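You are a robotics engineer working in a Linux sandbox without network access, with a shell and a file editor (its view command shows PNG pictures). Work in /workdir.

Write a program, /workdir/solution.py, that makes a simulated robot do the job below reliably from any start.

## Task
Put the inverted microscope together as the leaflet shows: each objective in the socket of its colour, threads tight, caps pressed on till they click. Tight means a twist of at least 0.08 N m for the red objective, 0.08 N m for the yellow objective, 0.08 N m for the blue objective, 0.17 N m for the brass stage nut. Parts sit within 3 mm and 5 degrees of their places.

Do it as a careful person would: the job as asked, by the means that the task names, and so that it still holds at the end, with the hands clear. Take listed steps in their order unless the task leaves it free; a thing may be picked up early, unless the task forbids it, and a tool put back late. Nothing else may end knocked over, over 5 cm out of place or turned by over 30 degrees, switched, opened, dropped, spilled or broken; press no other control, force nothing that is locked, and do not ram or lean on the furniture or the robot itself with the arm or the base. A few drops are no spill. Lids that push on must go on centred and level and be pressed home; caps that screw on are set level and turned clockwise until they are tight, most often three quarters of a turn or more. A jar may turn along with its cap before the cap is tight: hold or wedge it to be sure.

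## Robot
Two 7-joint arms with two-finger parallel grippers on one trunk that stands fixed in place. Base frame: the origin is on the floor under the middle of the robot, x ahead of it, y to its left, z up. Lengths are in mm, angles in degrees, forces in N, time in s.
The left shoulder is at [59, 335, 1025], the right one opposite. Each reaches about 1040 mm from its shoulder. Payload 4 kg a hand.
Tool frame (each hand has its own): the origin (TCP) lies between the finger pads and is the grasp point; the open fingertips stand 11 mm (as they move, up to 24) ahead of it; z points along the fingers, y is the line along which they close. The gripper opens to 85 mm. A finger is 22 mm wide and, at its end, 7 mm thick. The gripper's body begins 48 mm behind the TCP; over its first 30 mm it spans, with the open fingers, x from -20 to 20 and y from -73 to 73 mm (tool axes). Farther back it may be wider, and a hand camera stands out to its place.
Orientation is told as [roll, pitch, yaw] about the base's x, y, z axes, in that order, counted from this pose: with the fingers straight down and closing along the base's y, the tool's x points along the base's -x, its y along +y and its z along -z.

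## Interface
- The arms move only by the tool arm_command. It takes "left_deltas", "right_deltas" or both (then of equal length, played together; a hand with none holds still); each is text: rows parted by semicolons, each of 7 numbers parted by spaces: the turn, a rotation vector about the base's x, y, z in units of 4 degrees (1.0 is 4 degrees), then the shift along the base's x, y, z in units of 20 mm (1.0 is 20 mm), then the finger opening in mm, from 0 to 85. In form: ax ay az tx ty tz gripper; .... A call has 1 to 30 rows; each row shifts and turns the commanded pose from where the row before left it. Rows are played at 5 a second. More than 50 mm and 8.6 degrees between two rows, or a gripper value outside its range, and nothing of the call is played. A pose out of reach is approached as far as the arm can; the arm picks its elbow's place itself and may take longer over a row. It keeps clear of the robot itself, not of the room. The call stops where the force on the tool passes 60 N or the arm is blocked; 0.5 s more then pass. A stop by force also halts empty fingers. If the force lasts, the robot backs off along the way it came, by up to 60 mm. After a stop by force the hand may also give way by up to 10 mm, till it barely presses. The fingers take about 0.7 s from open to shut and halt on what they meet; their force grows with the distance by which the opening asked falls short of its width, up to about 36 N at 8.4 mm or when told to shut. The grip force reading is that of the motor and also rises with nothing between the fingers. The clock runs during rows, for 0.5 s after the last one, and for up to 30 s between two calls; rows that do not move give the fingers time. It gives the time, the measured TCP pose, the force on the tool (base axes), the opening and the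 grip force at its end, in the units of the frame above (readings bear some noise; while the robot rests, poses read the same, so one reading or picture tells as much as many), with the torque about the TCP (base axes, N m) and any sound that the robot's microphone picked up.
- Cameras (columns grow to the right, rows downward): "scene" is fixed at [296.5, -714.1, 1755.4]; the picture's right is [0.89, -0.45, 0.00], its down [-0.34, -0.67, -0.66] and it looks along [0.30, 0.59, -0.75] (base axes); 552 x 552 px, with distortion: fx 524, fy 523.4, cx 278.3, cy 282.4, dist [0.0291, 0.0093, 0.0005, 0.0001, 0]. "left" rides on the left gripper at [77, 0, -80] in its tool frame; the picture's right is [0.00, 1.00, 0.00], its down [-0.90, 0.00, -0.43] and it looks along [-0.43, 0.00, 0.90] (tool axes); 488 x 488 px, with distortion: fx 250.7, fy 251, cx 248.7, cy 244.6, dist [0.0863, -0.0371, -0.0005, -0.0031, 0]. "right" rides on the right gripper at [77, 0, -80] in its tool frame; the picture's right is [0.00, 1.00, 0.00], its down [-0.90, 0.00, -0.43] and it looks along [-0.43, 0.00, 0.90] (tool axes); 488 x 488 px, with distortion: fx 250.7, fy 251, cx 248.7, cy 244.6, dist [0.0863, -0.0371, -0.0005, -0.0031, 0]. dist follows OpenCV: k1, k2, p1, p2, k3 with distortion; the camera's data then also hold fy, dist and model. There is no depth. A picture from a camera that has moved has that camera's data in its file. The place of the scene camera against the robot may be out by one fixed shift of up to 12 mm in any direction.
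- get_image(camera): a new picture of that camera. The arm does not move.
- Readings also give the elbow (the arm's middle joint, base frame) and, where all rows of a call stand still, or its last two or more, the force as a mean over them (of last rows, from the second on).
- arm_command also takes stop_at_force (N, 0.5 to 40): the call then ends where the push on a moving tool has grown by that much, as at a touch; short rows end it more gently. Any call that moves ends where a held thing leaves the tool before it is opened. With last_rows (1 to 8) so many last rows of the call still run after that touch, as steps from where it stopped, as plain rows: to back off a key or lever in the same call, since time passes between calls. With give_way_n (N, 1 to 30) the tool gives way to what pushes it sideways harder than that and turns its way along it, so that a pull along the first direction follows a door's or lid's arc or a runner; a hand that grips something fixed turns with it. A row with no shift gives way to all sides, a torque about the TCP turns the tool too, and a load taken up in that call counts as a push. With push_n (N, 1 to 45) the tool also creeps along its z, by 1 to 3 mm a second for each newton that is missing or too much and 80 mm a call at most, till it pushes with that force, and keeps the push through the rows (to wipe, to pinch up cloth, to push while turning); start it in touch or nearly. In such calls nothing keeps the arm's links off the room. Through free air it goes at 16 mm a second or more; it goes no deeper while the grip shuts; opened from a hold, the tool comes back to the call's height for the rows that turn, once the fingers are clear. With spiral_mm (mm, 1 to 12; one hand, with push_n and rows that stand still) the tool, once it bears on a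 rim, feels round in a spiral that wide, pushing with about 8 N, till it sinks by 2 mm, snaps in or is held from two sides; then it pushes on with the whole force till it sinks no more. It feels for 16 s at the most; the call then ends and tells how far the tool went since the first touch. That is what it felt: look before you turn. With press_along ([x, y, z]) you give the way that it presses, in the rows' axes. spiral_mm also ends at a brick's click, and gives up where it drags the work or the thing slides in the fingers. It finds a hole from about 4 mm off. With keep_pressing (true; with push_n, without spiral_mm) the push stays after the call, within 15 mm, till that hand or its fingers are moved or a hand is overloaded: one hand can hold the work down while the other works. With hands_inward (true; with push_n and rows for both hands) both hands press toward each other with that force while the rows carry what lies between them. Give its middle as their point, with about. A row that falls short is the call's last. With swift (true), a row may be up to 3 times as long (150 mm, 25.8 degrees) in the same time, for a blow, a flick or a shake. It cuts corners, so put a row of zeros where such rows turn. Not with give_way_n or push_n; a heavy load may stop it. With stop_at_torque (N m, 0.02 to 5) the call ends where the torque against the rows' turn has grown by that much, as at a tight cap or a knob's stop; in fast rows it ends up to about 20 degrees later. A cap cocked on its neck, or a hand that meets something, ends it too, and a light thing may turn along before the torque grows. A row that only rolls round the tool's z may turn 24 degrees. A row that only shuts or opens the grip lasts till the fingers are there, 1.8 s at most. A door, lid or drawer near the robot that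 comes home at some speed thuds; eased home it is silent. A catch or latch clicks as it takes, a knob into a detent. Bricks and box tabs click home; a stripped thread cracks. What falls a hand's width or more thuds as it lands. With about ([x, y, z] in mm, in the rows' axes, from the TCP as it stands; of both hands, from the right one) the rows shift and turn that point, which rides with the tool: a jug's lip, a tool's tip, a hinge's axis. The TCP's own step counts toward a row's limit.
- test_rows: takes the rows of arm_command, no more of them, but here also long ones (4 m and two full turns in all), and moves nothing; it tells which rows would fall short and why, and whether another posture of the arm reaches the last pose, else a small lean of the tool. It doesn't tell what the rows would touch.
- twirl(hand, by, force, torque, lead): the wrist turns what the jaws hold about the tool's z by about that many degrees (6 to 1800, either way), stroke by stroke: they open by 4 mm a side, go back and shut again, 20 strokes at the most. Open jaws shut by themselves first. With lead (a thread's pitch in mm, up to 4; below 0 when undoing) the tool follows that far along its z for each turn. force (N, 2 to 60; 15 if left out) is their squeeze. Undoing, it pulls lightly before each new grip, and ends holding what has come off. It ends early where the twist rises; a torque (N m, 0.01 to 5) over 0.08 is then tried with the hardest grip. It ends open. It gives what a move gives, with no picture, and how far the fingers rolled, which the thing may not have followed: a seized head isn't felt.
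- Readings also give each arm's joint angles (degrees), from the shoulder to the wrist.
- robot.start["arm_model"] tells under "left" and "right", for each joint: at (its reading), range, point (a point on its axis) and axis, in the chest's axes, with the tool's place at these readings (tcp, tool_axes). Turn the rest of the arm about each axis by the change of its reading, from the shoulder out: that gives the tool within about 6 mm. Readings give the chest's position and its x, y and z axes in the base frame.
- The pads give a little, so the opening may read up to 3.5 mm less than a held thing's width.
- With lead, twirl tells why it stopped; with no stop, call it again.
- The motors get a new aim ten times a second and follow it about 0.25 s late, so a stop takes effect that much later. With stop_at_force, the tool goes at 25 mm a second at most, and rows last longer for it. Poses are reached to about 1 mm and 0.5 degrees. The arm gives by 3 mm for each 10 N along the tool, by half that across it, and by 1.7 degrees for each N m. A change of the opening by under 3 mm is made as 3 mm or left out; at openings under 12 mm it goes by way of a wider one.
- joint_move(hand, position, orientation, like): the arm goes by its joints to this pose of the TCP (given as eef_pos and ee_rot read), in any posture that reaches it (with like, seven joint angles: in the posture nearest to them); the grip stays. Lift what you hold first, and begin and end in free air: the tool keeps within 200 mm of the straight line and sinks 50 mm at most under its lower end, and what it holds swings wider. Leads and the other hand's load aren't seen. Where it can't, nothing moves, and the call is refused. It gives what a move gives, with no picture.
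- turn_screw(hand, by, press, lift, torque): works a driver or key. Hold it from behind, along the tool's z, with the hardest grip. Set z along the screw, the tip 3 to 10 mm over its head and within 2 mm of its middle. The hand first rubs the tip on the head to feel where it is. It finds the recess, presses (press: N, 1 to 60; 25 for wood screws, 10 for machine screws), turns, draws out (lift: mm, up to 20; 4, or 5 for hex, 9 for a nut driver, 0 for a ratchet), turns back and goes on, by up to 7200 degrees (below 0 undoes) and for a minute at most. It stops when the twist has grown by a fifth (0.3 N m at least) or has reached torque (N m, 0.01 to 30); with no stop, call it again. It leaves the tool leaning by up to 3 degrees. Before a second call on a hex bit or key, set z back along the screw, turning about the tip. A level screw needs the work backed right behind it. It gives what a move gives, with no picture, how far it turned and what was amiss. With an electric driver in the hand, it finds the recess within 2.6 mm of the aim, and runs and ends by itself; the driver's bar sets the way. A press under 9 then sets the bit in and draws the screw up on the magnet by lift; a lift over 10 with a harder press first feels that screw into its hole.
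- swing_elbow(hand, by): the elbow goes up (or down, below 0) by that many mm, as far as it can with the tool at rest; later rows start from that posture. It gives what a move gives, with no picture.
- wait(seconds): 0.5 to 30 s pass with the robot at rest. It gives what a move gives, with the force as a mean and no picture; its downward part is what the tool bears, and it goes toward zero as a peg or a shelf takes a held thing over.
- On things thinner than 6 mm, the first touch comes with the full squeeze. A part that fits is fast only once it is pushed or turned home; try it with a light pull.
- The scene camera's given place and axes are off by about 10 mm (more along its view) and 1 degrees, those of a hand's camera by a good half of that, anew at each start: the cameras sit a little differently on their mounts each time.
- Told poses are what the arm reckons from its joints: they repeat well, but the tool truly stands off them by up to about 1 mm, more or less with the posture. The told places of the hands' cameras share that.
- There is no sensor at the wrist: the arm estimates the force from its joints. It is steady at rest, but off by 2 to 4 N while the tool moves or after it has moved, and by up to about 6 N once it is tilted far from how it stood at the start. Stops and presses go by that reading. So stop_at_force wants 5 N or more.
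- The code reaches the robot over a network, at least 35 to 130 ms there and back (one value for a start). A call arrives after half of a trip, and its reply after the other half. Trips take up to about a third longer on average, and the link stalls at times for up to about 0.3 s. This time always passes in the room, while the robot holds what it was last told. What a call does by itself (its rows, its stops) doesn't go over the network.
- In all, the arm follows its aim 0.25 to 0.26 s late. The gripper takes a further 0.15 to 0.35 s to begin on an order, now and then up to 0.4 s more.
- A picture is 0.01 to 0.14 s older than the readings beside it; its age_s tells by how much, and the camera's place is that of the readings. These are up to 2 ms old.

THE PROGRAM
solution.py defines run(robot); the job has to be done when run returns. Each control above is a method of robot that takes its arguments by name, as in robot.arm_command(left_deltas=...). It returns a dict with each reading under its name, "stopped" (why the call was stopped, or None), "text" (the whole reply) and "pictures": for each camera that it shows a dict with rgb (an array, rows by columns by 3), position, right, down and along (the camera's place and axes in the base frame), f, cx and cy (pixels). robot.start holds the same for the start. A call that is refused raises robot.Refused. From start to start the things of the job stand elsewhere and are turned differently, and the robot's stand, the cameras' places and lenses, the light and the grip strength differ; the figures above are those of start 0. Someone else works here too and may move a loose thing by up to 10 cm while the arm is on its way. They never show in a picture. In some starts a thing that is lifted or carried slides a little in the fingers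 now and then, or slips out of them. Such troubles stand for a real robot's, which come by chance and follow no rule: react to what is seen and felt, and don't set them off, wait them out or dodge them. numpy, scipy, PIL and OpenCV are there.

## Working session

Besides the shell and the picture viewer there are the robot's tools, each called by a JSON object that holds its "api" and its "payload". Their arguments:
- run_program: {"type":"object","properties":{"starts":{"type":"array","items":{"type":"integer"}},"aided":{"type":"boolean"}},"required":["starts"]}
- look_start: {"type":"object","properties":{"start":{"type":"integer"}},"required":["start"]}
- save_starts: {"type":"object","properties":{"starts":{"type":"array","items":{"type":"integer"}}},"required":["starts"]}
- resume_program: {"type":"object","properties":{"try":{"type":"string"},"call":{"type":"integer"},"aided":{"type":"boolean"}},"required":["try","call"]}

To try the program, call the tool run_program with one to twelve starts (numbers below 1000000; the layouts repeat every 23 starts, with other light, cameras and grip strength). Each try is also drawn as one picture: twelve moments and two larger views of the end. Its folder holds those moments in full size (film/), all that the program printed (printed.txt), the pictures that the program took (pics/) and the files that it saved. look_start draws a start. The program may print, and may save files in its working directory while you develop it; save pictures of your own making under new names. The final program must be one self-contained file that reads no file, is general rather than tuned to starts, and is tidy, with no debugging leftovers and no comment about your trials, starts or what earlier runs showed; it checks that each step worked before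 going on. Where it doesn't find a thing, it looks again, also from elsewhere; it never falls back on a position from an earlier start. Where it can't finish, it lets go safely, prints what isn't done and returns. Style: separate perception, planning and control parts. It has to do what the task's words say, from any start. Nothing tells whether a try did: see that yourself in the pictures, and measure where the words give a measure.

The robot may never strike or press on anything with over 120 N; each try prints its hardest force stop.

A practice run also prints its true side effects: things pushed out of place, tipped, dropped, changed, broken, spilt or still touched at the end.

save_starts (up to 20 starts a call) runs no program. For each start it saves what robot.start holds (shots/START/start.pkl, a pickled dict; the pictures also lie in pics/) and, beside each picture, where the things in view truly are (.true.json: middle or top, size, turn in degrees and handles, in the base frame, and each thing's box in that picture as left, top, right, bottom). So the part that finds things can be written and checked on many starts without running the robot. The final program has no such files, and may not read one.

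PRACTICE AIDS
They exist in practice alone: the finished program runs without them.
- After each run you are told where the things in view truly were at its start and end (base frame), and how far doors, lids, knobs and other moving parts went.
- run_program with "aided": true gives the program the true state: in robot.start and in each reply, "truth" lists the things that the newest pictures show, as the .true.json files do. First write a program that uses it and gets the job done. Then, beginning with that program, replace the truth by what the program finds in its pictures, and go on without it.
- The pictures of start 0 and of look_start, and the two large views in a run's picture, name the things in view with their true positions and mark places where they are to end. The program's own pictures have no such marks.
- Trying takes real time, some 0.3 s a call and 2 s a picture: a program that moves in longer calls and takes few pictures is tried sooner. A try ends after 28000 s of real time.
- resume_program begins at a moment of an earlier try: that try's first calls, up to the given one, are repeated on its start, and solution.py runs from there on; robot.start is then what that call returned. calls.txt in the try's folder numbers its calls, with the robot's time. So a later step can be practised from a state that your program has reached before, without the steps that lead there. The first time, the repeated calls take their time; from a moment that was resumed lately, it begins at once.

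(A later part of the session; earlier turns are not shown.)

View /workdir/v/a.png

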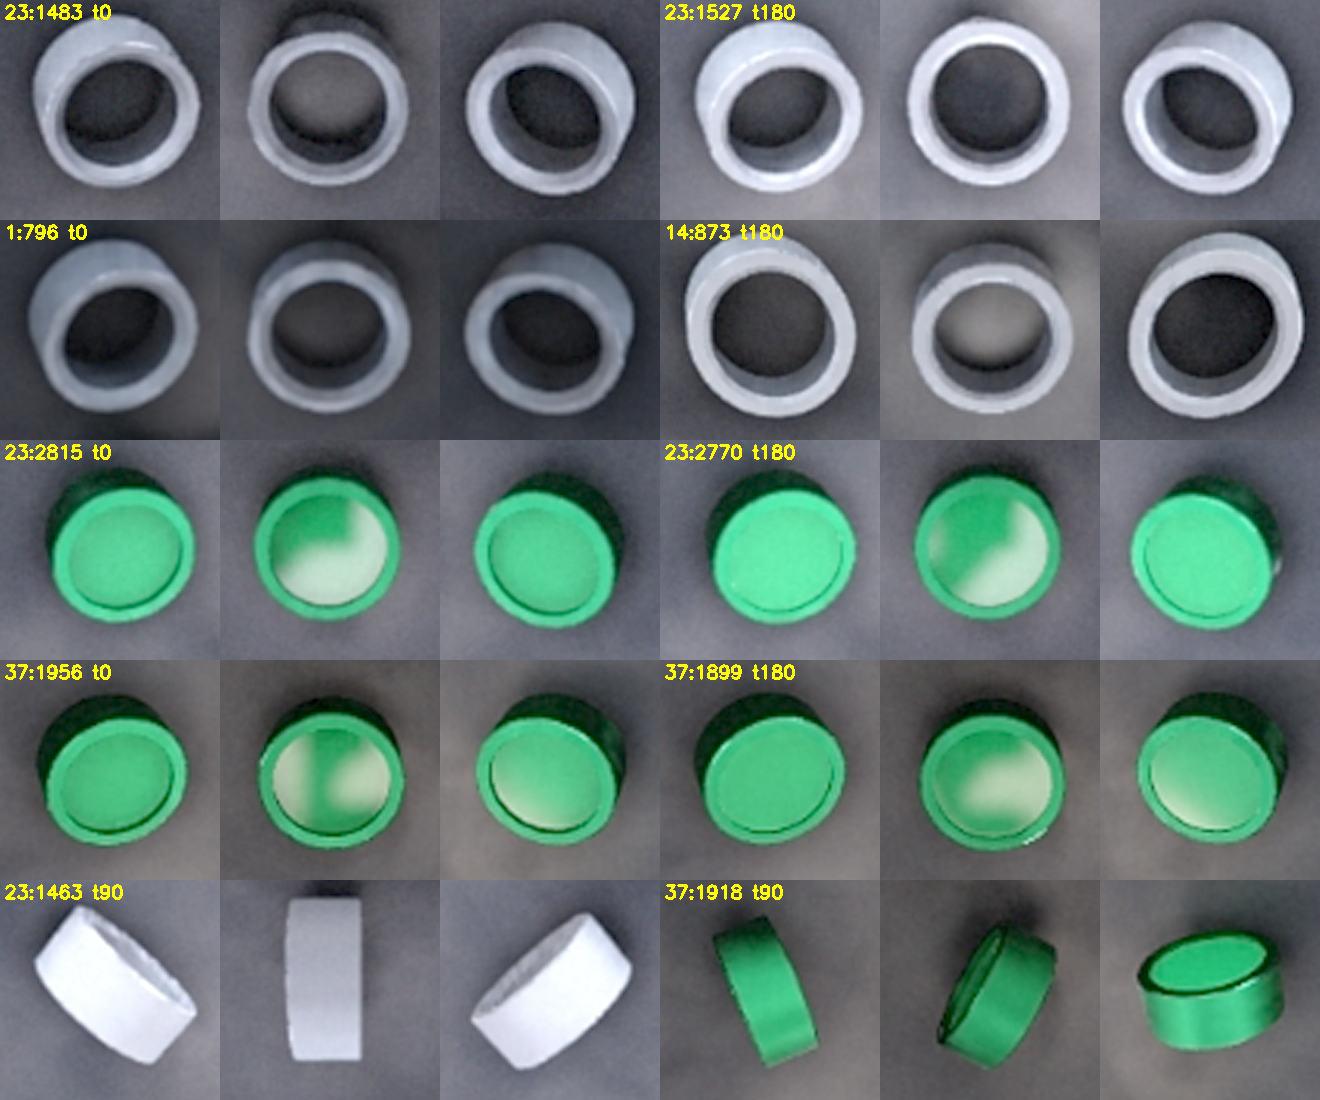

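```bash
cd /workdir && wc -l src/*.py && cat dev/mk.sh
```

```text
   148 src/0_head.py
   397 src/1_models.py
   500 src/2_perception.py
   335 src/3_planning.py
   213 src/4_control.py
   483 src/5_job.py
  2076 total
#!/bin/bash
# usage: mk.sh [final] | mk.sh [run part_index|- [python lines]]
cd /workdir; python dev/lint.py; cat src/*.py dev/hook.py > dev/sol.py
if [ "$1" = final ]; then cat src/*.py | grep -v '^ *note(' > solution.py; exit; fi
cp dev/sol.py solution.py
if [ -n "$1" ] && [ "$1" != - ]; then python - $1 $2 <<'P' >> solution.py
import sys,pickle,glob,base64,zlib
k=sys.argv[2];k=('call',int(k[1:])) if k[0]=='c' else int(k)
f=glob.glob('runs/%s*/all.pkl'%sys.argv[1])[0];d=pickle.load(open(f,'rb'))[1][k]
print('RESUME = pickle.loads(__import__("zlib").decompress(__import__("base64").b64decode(%r)))'%base64.b64encode(zlib.compress(pickle.dumps(d))))
print(f,'resume at call',d['n'],file=sys.stderr)
P
fi
echo "$3" >> solution.py; ls -la solution.py
```

```bash
cd /workdir && cat src/5_job.py
```

```text
# ======================================================================================
# The job
# ======================================================================================

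REST = {"left": shift(450, 480, 1200) @ pointing(15, 15), "right": shift(450, -480, 1200) @ pointing(-15, 15)}
WORKPLACE = shift(650, 0, BENCH)           # the middle of the stretch of bench that the arms reach
WAYS = {"right": -1, "left": 1}
ATTEMPTS = 6                               # how many setbacks a part may have
STEPS = 16                                 # and how often it is taken up in all


class Workshop:
    """What is known of the bench, and how the hands get about on it to learn more."""

    def __init__(self, robot):
        self.robot = robot
        self.arms = {side: Arm(robot, side) for side in WAYS}
        self.base, self.parts = leaflet()
        self.fixtures = [solid.at(WORKPLACE) for solid in (BENCH_TOP, UNSEEN)]
        self.easel = WORKPLACE @ EASEL_AT
        self.surveys = 0
        self.album = []                      # pictures of the bench as it was at first

    def solids(self, but=None):
        return [solid for thing in [self.base, *self.parts] if thing is not but for solid in thing.solids]

    def stands(self):
        """The rack, the rest and the holder, placed by the parts that were found in them."""
        kept = [part for part in self.parts if part.home is not None]
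        stands = [solid.at(part.home) for part in kept for solid in part.kind.stand]
        feet = [part.home[:3, 3] for part in kept if part.kind.level == STOPPER.level]
        if feet:
            stands.append(RACK.at(shift(np.mean(feet, 0)) @ turn(bearing(feet[-1] - feet[0]) * Z)))
        return stands

    def obstacles(self, but=None):
        return self.solids(but) + self.stands() + self.fixtures + [EASEL.at(self.easel)]

    def free_spots(self, part):
        """A few places on the bench, between those where things were kept, with room to set a part down."""
        homes = [other.home[:3, 3] for other in self.parts if other.home is not None]
        spots = [np.r_[(a + b)[:2] / 2, BENCH] for a, b in itertools.combinations_with_replacement(homes, 2)]
        solids, size = self.obstacles(part), norm(part.kind.hull - part.kind.middle, axis=1).max()
        solids, rated, chosen = [solid for solid in solids if solid.pose[2, 3] > BENCH], [], []
        borders = ConvexHull(np.array(homes)[:, :2]).equations
        for spot in spots:
            stretch = min(abs(norm(spot - shoulder) - 540) for shoulder in SHOULDERS.values())
            room = min(gap(spot[None], size, solids, 45), 2 * (20 - size - (borders @ [*spot[:2], 1]).max()))
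            rated.append((stretch / 8 + norm(spot - part.pose[:3, 3]) / 15 - room, spot))
        for _, spot in sorted(rated, key=lambda r: r[0]):
            if all(norm(spot - other) > 60 for other in chosen):
                chosen.append(spot)
        return chosen[:5]

    def perches(self, part):
        """A cloud of the points at which the middle of a fallen part may be: just off the bench or other things."""
        axes = np.arange(-200, 330, 6), np.arange(-950, 950, 6), np.arange(8, 190, 9)
        points = apply(self.base.pose, np.stack(np.meshgrid(*axes), -1).reshape(-1, 3))
        room = points[:, 2] - BENCH
        for solid in self.solids(part) + self.stands():
            room = np.minimum(room, solid.distance(points))
        return points[(room > 3) & (room < max(norm(part.kind.soles, axis=1)) + 5)]

    def travel(self, arm, goal, part=None, held=None):
        """Take a hand to a pose around all obstacles; gently if it carries a part, whose pose in it is `held`."""
        load = apply(held, part.kind.hull) if part else NO_LOAD
        poses = route(arm.side, arm.pose, goal, max(arm.opening, arm.width), self.obstacles(part), load)
        if poses is None:
            raise NoWay(f"there is no clear way for the {arm.side} hand")
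        shares = (0.5, 1) if part else (1,)
        arm.move([pose for a, b in zip([arm.aim, *poses], poses) for pose in between(a, b, shares)])

    def use(self, side):
        """The arm of that side in a sound posture, with the other one out of its way."""
        for arm in self.arms.values():
            if arm.twisted:
                with suppress(Setback):
                    self.travel(arm, REST[arm.side])
                arm.unwind(REST[arm.side])
            elif arm.side != side and norm((arm.pose - REST[arm.side])[:3, 3]) > 20:
                self.travel(arm, REST[arm.side])
        return self.arms.get(side)

    def look_from(self, arm, tool):
        """A list with a picture taken at a pose of the tool, or an empty one if the hand cannot get there."""
        if tool is not None and clearance(arm.side, tool, OPEN, self.obstacles()) > BERTH:
            with suppress(NoWay):
                arm.opening = OPEN
                self.travel(arm, tool)
                return [arm.look()]
        return []

    def look_at(self, arm, target, distance, *angles):
        return self.look_from(arm, viewpoint(arm.side, target, distance, self.obstacles(), *angles))

    def overviews(self):
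        """Pictures of the whole workplace: first the scene camera's, then the hands'."""
        yield View(self.robot.get_image(camera="scene")["pictures"]["scene"], np.zeros(6))
        for y, (side, way) in itertools.product((100, 350), WAYS.items()):
            yield from self.look_at(self.use(side), apply(WORKPLACE, (0, y * way, 0)), 420, 0, 30)

    def find_base(self):
        sightings = (spot_base(view, WORKPLACE[:2, 3], (250, 500)) for view in self.overviews())
        self.base.pose = next((pose for pose in sightings if pose is not None), None)
        if self.base.pose is None:
            raise Setback("the microscope's base is nowhere to be seen")

    def calibrate(self, arm):
        """Learn how a hand's camera sits on its mount, and where the base is, from views of the base."""
        views, sightings = [], []
        for x, y, heading, lean in ((20, 0, 100, 25), (-10, -100, 45, 30), (-40, 0, 0, 45),
                                    (-10, 100, -45, 30), (20, 0, -100, 25), (60, 0, 0, 20)):
            for view in self.look_at(arm, apply(self.base.pose, (x, y, 90)), 260, heading, lean):
                pose = spot_base(view, self.base.pose[:2, 3], (90, 90))
                if pose is not None:
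                    views.append(view)
                    sightings.append(pose)
        if len(views) < 3:
            raise Setback(f"the {arm.side} camera does not make out the microscope's base")
        self.base.pose = fit_mount(views, sightings)
        self.base.views += views

    def chart(self, side):
        """A chart of the bench on one side of the base. Each survey takes it from other places."""
        arm, way, views = self.use(side), WAYS[side], []
        aside = apply(turn(137 * self.surveys * Z), 50 * X * (self.surveys > 0))
        for x, y, z, heading in ((70, 170, 140, 0), (50, 240, 0, 60), (-70, 310, 0, 0), (50, 380, 0, -60)):
            views += self.look_at(arm, apply(self.base.pose, aside + (x, y * way, z)), 340 - z / 2, heading * way, 20)
        return Chart(views, self.base.pose @ shift(10, 340 * way, 0), (260, 270))

    def survey(self):
        """Look the bench over: forget the parts that are gone, and find those that stand as they are kept."""
        charts, loose = [self.chart(side) for side in WAYS], [part for part in self.parts if not part.done]
        self.surveys += 1
        self.easel = spot_easel(charts[-1].views, self.base.pose)
        for part in (part for part in loose if part.pose is not None):
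            views = min(charts, key=lambda chart: norm((chart.frame - part.pose)[:3, 3])).views
            part.pose = fit(part.kind, part.pose, views, FLAT, (2, 2), self.solids(part))
            if support(part.kind, part.pose, views, self.solids(part)) < SEEN:
                note("gone", part.kind.name, part.pose[:3, 3])
                part.lose()
        for bar in (0.8, SEEN):
            kinds = dict.fromkeys(part.kind for part in loose if part.pose is None)
            matches = [(share, pose, kind) for kind in kinds for chart in charts
                       for share, pose in chart.find(kind, [*self.solids(), EASEL.at(self.easel)]) if share > bar]
            matches.sort(key=lambda match: (match[2] is STOPPER, -match[0]))    # any dark bore looks like the stopper
            for share, pose, kind in matches:
                part = next((p for p in loose if p.kind is kind and p.pose is None), None)
                if part and gap(apply(pose, [(0, 0, kind.height / 2)]), 0, self.solids()) > 6:
                    part.pose, part.home = pose, pose if part.home is None else part.home
                    note("found", kind.name, share, pose[:3, 3]) if share < .85 or self.surveys > 1 else 0
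        return [view for chart in charts for view in chart.views]

    def scenery(self, part):
        """All that shows in a picture beside a part."""
        patches = [patch.at(other.pose) for other in self.parts for patch in other.kind.patches
                   if other is not part and other.pose is not None]
        return self.solids(part) + self.stands() + patches + [EASEL.at(self.easel)]

    def examine(self, part):
        """Look at a part from close by and all round, and correct its pose. Gives the merit of that pose."""
        middle, views = apply(part.pose, part.kind.middle), []
        sides = sorted(WAYS, key=lambda side: abs(norm(middle - SHOULDERS[side]) - 580))
        for side, angles in itertools.product(sides, ((130, 20), (70, 5), (0, -5), (-70, 5), (-130, 20), (0, 35))):
            if len(views) < 5:
                views += self.look_at(self.use(side), middle, 160 + part.kind.radius, *angles)
        if len(views) < 2:
            return 0
        search = Search(part.kind, views, self.scenery(part))
        for _ in range(3):
            merit, part.pose = search.best(apply(part.pose, part.kind.middle), part.pose)
            if merit > SURE:
                break
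        part.examined = True
        note("examined", part.kind.name, len(views), merit, part.pose[:3, 3], tilt(part.pose))
        if part.engaged:
            part.pose = shift((part.pose - part.place)[:3, 3]) @ part.place
        return merit

    def leads(self, part, search):
        """Poses that a lost part may have, the likeliest first, each with the merit that would settle the matter."""
        if part.pose is not None:
            yield part.pose, LIKELY + 0.05
        if norm((part.trail - part.place)[:3, 3]) < part.kind.entry + 40:
            yield part.place, SURE
        below = apply(lowered(part.kind, part.trail, search.known), part.kind.middle)
        rated = [search.best(seed, part.trail) for seed in (below, *search.seeds(self.perches(part), below, 5))]
        note("leads", *[(round(float(m), 2), p[:3, 3].round().tolist()) for m, p in rated])
        rated.sort(key=lambda pair: part.doubt(pair[1]) - pair[0])
        yield from ((pose, SURE) for _, pose in rated[:4])

    def trace(self, part, views):
        """Find a lost part in whatever pose it lies: roughly in wide views, then from close by."""
        search, found = Search(part.kind, views, self.scenery(part)), []
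        for pose, enough in self.leads(part, search):
            if all(norm((pose - other)[:3, 3]) > 20 for _, other in found):
                part.pose = pose
                merit = self.examine(part) + 0.2 * search.agreement(part.pose) - 0.05 - part.doubt(part.pose)
                note("in all", merit)
                found.append((merit, part.pose))
                if merit > enough:
                    break
        merit, pose = max(found, key=lambda pair: pair[0])
        bar = LIKELY - 0.05 * np.clip(part.setbacks - 1, 0, 3)
        part.pose, part.trail = (pose, None) if merit > bar else (None, part.trail)

    def retake_album(self):
        """New pictures from the places of the first ones, each of which knows what has changed in it."""
        ignored = [solid.at(pose) for part in self.parts for pose in (part.home, part.pose) if pose is not None
                   for solid in part.kind.solids]
        for (side, arm), earlier in itertools.product(self.arms.items(), self.album):
            for view in self.look_from(self.use(side), earlier.tool) if earlier.mount is arm.mount else ():
                view.compare(earlier, ignored)
                yield view

    def look_again(self):
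        """Survey the bench anew, and trace each part that has been lost."""
        views = self.survey()
        lost = [part for part in self.parts if part.trail is not None]
        if any(part.pose is None for part in lost):
            views = [*self.retake_album(), *views[self.surveys % 2::2]]
        for part in sorted(lost, key=lambda part: (part.pose is None, -part.kind.radius)):
            self.trace(part, views)

    def take_stock(self):
        """Find the base and all parts."""
        for arm in self.arms.values():
            with suppress(Setback):
                arm.unwind(REST[arm.side])
        self.find_base()
        self.fixtures = [solid.at(self.base.pose) for solid in (BENCH_TOP, UNSEEN)]
        self.easel = self.base.pose @ EASEL_AT
        for side in ("left", "right"):
            self.calibrate(self.use(side))
        while self.surveys < 3 and any(part.pose is None for part in self.parts):
            self.album = self.survey()
        self.fixtures = [BENCH_TOP.at(self.base.pose)]
        for side, (x, y) in itertools.product(reversed(WAYS), ((-150, 0), (60, 0), (0, 560), (0, 700))):
            self.album += self.look_at(self.use(side), apply(self.base.pose, (x, y * WAYS[side], 50)), 330, 0, 20)

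    def measure(self, arm, thing):
        """Refine the pose of a thing in the microscope by the camera of the hand that will work on it."""
        if sum(view.mount is arm.mount for view in thing.views) < 2:
            top = apply(thing.pose, thing.kind.edges.point.mean(0))
            thing.views += self.look_at(arm, top, 170, 30) + self.look_at(arm, top, 170, -30)
        views = [view for view in thing.views if view.mount is arm.mount]
        if views:
            thing.pose = fit(thing.kind, thing.pose, views, FLAT, (4, 2, 2), self.solids(thing))


class Handling:
    """A hand's dealings with one part, from the grasp to the release."""

    def __init__(self, shop, part, pick):
        self.shop, self.part, self.kind = shop, part, part.kind
        self.pick, self.grip, self.arm = pick, pick.grip, shop.use(pick.side)
        self.origin = part.pose
        self.held = None                     # the part's pose in the tool's frame, while it is in the hand

    def close_on(self, tool):
        """Go gently to a pose around the part, and shut the jaws."""
        arm = self.arm
        if arm.touch(tool, 4, 8) and norm((arm.pose - tool)[:3, 3]) > 2.5:
            raise Setback("the fingers met something on their way to it")
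        arm.jaws(self.grip.shut)
        note("width", arm.width, arm.read("finger_force"))
        if not arm.holds(self.grip):
            raise Setback("the fingers did not close on it")

    def take_over(self, pose):
        self.origin = self.part.pose = pose
        self.part.misses.clear()
        self.held = along_pads(inv(self.arm.pose) @ pose @ self.pick.grasp) @ inv(self.pick.grasp)

    def lift(self):
        arm, aside = self.arm, sidestep(self.part, self.shop.solids(self.part))
        if aside.any():
            note("sidestep", aside)
            arm.move(arm.line(shift(aside) @ arm.aim, 4))
        arm.move(arm.line(lifted(arm.aim, self.part), 8))

    def carry(self, tool):
        self.shop.travel(self.arm, within_reach(self.arm.side, tool), self.part, self.held)
        if not self.arm.holds(self.grip):
            raise Setback("it slipped out of the fingers")

    def put_down(self, goal):
        """Carry the part over a pose and lower it until it rests."""
        arm, tool = self.arm, goal @ inv(self.held)
        self.carry(shift(0, 0, self.kind.lift) @ tool)
        arm.touch(shift(0, 0, -15) @ tool, 2.5, 6)
        note("put down", (arm.pose - tool)[:3, 3])
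        if self.kind.level and (arm.pose - tool)[2, 3] > 3:
            arm.feel_for_hole(-Z, 8)
        self.part.pose, self.held = goal, None

    def let_go(self):
        """Open the jaws and draw the fingers back the way they point."""
        self.arm.jaws(self.grip.loose)
        self.arm.move(self.arm.line(within_reach(self.arm.side, self.arm.pose @ shift(0, 0, -DRAW)), 8))

    def back_out(self):
        """After a setback, put a part that is still held back where it came from, and get the hand clear."""
        arm, part = self.arm, self.part
        note("back out", arm.look() and "", __import__("sys").exception())
        if self.held is not None:
            part.pose = arm.pose @ self.held
            away = within_reach(arm.side, shift((self.kind.entry + HOVER) * part.up) @ arm.pose)
            try:
                if arm.holds(self.grip) and not arm.touch(away, 4, 15):
                    self.put_down(part.home if replace(part, pose=self.origin).engaged else self.origin)
            except Setback:
                if arm.holds(self.grip):
                    arm.touch(shift(0, 0, BENCH - arm.pose[2, 3]) @ arm.pose, 4, 8)
                part.pose = arm.pose @ self.held
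        self.let_go()

    def perform(self):
        try:
            self.work()
        except Setback:
            self.part.fumbles.append(self.origin @ self.pick.grasp)
            self.back_out()
            raise
        self.let_go()
        self.inspect()


class Righting(Handling):
    """Takes a part as it lies and sets it down in a better pose."""

    def __init__(self, shop, part, pick, goal):
        super().__init__(shop, part, pick)
        self.goal = goal
        note("righting", pick.side, pick.grip.width, pick.cost, 90 - angle((part.pose @ pick.grasp)[:3, 0], Z), 90 - angle((goal @ pick.grasp)[:3, 0], Z), goal[:3, 3], tilt(goal))

    def work(self):
        tool = self.part.pose @ self.pick.grasp
        self.arm.opening = self.grip.loose
        self.shop.travel(self.arm, tool @ shift(0, 0, -DRAW))
        self.close_on(tool)
        self.take_over(self.part.pose)
        self.lift()
        self.put_down(self.goal)

    def inspect(self):
        if self.shop.examine(self.part) < LIKELY:
            raise Setback("it did not stay where it was set down")


class Fitting(Handling):
    """Takes a part to its place and fastens it there."""

    def __init__(self, shop, part, pick, place):
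        super().__init__(shop, part, pick)
        shop.measure(self.arm, part.parent)
        self.place, self.goal = place, part.place @ place.grasp @ inv(pick.grasp)
        self.clicks = self.arm.clicks
        note("plan", pick.side, angle(pick.grasp[:3, 2], -Z), bearing((part.pose @ pick.grasp)[:, 0]), bearing((part.place @ place.grasp)[:, 0]), place.stroke, pick.cost, place.cost)

    def work(self):
        arm, kind, goal = self.arm, self.kind, self.goal
        on_thread = kind.fastening == "screw" and self.part.engaged
        first_view = self.take()
        if not on_thread:
            self.lift()
            self.carry(raised(goal @ inv(self.held), goal, kind.entry + HOVER + 20))
            self.held = track_in_hand(kind, self.held, first_view, arm.look())
            arm.move(arm.line(raised(goal @ inv(self.held), goal, kind.entry + HOVER), 10))
            insert(arm, goal, self.held, kind)
        if kind.fastening == "screw":
            screw_down(arm, shift((arm.pose @ self.held - goal)[:3, 3]) @ goal, kind.travel, self.place)
        self.part.pose, self.held = goal @ turn(-kind.sag * Y), None
        if kind.fastening == "click":
            self.click()

    def take(self):
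        """Look at the part from close by and close the jaws on it. Gives a picture of it in the grip."""
        arm, part, kind, pose = self.arm, self.part, self.kind, self.part.pose
        arm.opening = self.grip.loose if part.engaged else self.grip.wide
        self.shop.travel(arm, standoff(arm.side, pose @ self.pick.grasp, part))
        if not part.engaged:
            views, screens = [arm.look()], self.shop.solids(part)
            seen = fit(kind, pose, views, FLAT, (7, 4, 2, 2), screens)
            note("close look", support(kind, seen, views, screens), seen[:3, 3], (seen - part.pose)[:2, 3])
            if support(kind, seen, views, screens) > SEEN:
                pose = seen
            elif not part.examined:
                raise Setback("it is no longer where it was")
        arm.move(arm.line(slid_off(pose @ self.pick.grasp, part), 15))
        self.close_on(pose @ self.pick.grasp)
        view, model = arm.look(), squeezed(kind, inv(self.pick.grasp), arm.width)
        self.take_over(fit(model, pose, [view], (0.3, 0.3, 0.01, 0.01, 0.01, 0.3), (5, 3, 2)))
        return view

    def click(self):
        """Press a held cap home: in the grip as far as that holds, then with the fingertips on its top."""
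        arm, kind, pose = self.arm, self.kind, self.part.pose
        if arm.clicks == self.clicks:
            press(arm, pose[:3, 2], 0.9 * arm.read("finger_force"), 2.5)
        arm.jaws(self.grip.loose)
        if arm.clicks > self.clicks:
            return
        arm.move(arm.line(raised(arm.pose, pose, kind.height - self.grip.low + 8), 8))
        arm.jaws(kind.rim)
        if not any(press_on_top(arm, pose, on_top(kind, self.place)) for _ in range(3)):
            raise Setback("it does not click")

    def let_go(self):
        """Open the jaws a little and lift them off the part."""
        arm, part = self.arm, self.part
        arm.jaws(max(self.grip.loose, arm.opening))
        arm.move([*arm.line(within_reach(arm.side, slid_off(arm.pose, part)), 8), standoff(arm.side, arm.pose, part)])

    def inspect(self):
        """See that the part sits in its place, unless its click has told so; twice if the first look leaves doubt."""
        part, screens = self.part, self.shop.solids(self.part)
        if self.kind.fastening != "click":
            part.views = [self.arm.look()]
            part.pose = fit(self.kind, part.pose, part.views, FLAT, screens=screens)
            note("inspect", support(self.kind, part.pose, part.views, screens), (part.pose - part.place)[:3, 3])
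            if not support(self.kind, part.pose, part.views, screens) > SEEN:
                self.shop.measure(self.arm, part)
                note("again", support(self.kind, part.pose, part.views, screens), (part.pose - part.place)[:3, 3])
            if not (support(self.kind, part.pose, part.views, screens) > GLIMPSED and part.within(2.5)):
                part.lose()
                raise Setback("it does not sit in its place")
        part.done = True


def next_step(shop, part):
    """What to do with a part: fit it if it stands ready, else right it, else fit it as it lies."""
    if part.pose is None:
        raise Setback("it is nowhere to be seen")
    part.misses.append(part.pose)
    solids = shop.obstacles(part)
    transfer = plan_transfer(part, solids)
    ready = part.engaged or any(angle(sole, -part.pose[2, :3]) < 5 for sole in [-Z, *part.kind.footings])
    for daring in (0, 3, 6):                 # in a tight spot the fingers have to brush past things
        move = not (ready and transfer) and plan_righting(part, shop.free_spots(part), [s.shrunk(daring) for s in solids])
        if move:
            return Righting(shop, part, *move)
        if transfer:
            return Fitting(shop, part, *transfer)
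    raise Setback("no hand can take it from where it lies")


def install(shop, part):
    """Put one part in its place. After a setback it is looked for anew, unless it is known to be in its socket."""
    unsure = part.pose is None
    for _ in range(STEPS):
        try:
            if unsure:
                part.lose()
                shop.look_again()
                if part.kind.fastening == "set" and part.within(2.5):
                    part.pose, part.done = part.place, True
            unsure = part.engaged
            if not part.done:
                next_step(shop, part).perform()
        except Setback as setback:
            print(f"{part.kind.name}: {setback}")
            part.setbacks += 1
            unsure = unsure or not part.engaged
        if part.done:
            return
        if part.setbacks == ATTEMPTS:
            break
    raise Setback(f"the {part.kind.name} could not be put in its place")


def run(robot):
    shop = Workshop(robot)
    try:
        shop.take_stock()
        for part in shop.parts:
            install(shop, part)
    except Setback as setback:
        print(f"Giving up: {setback}")
    with suppress(Setback):
        shop.use(None)
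    left = [part.kind.name for part in shop.parts if not part.done]
    print("Not done: " + ", ".join(left) if left else "The microscope is assembled.")
```

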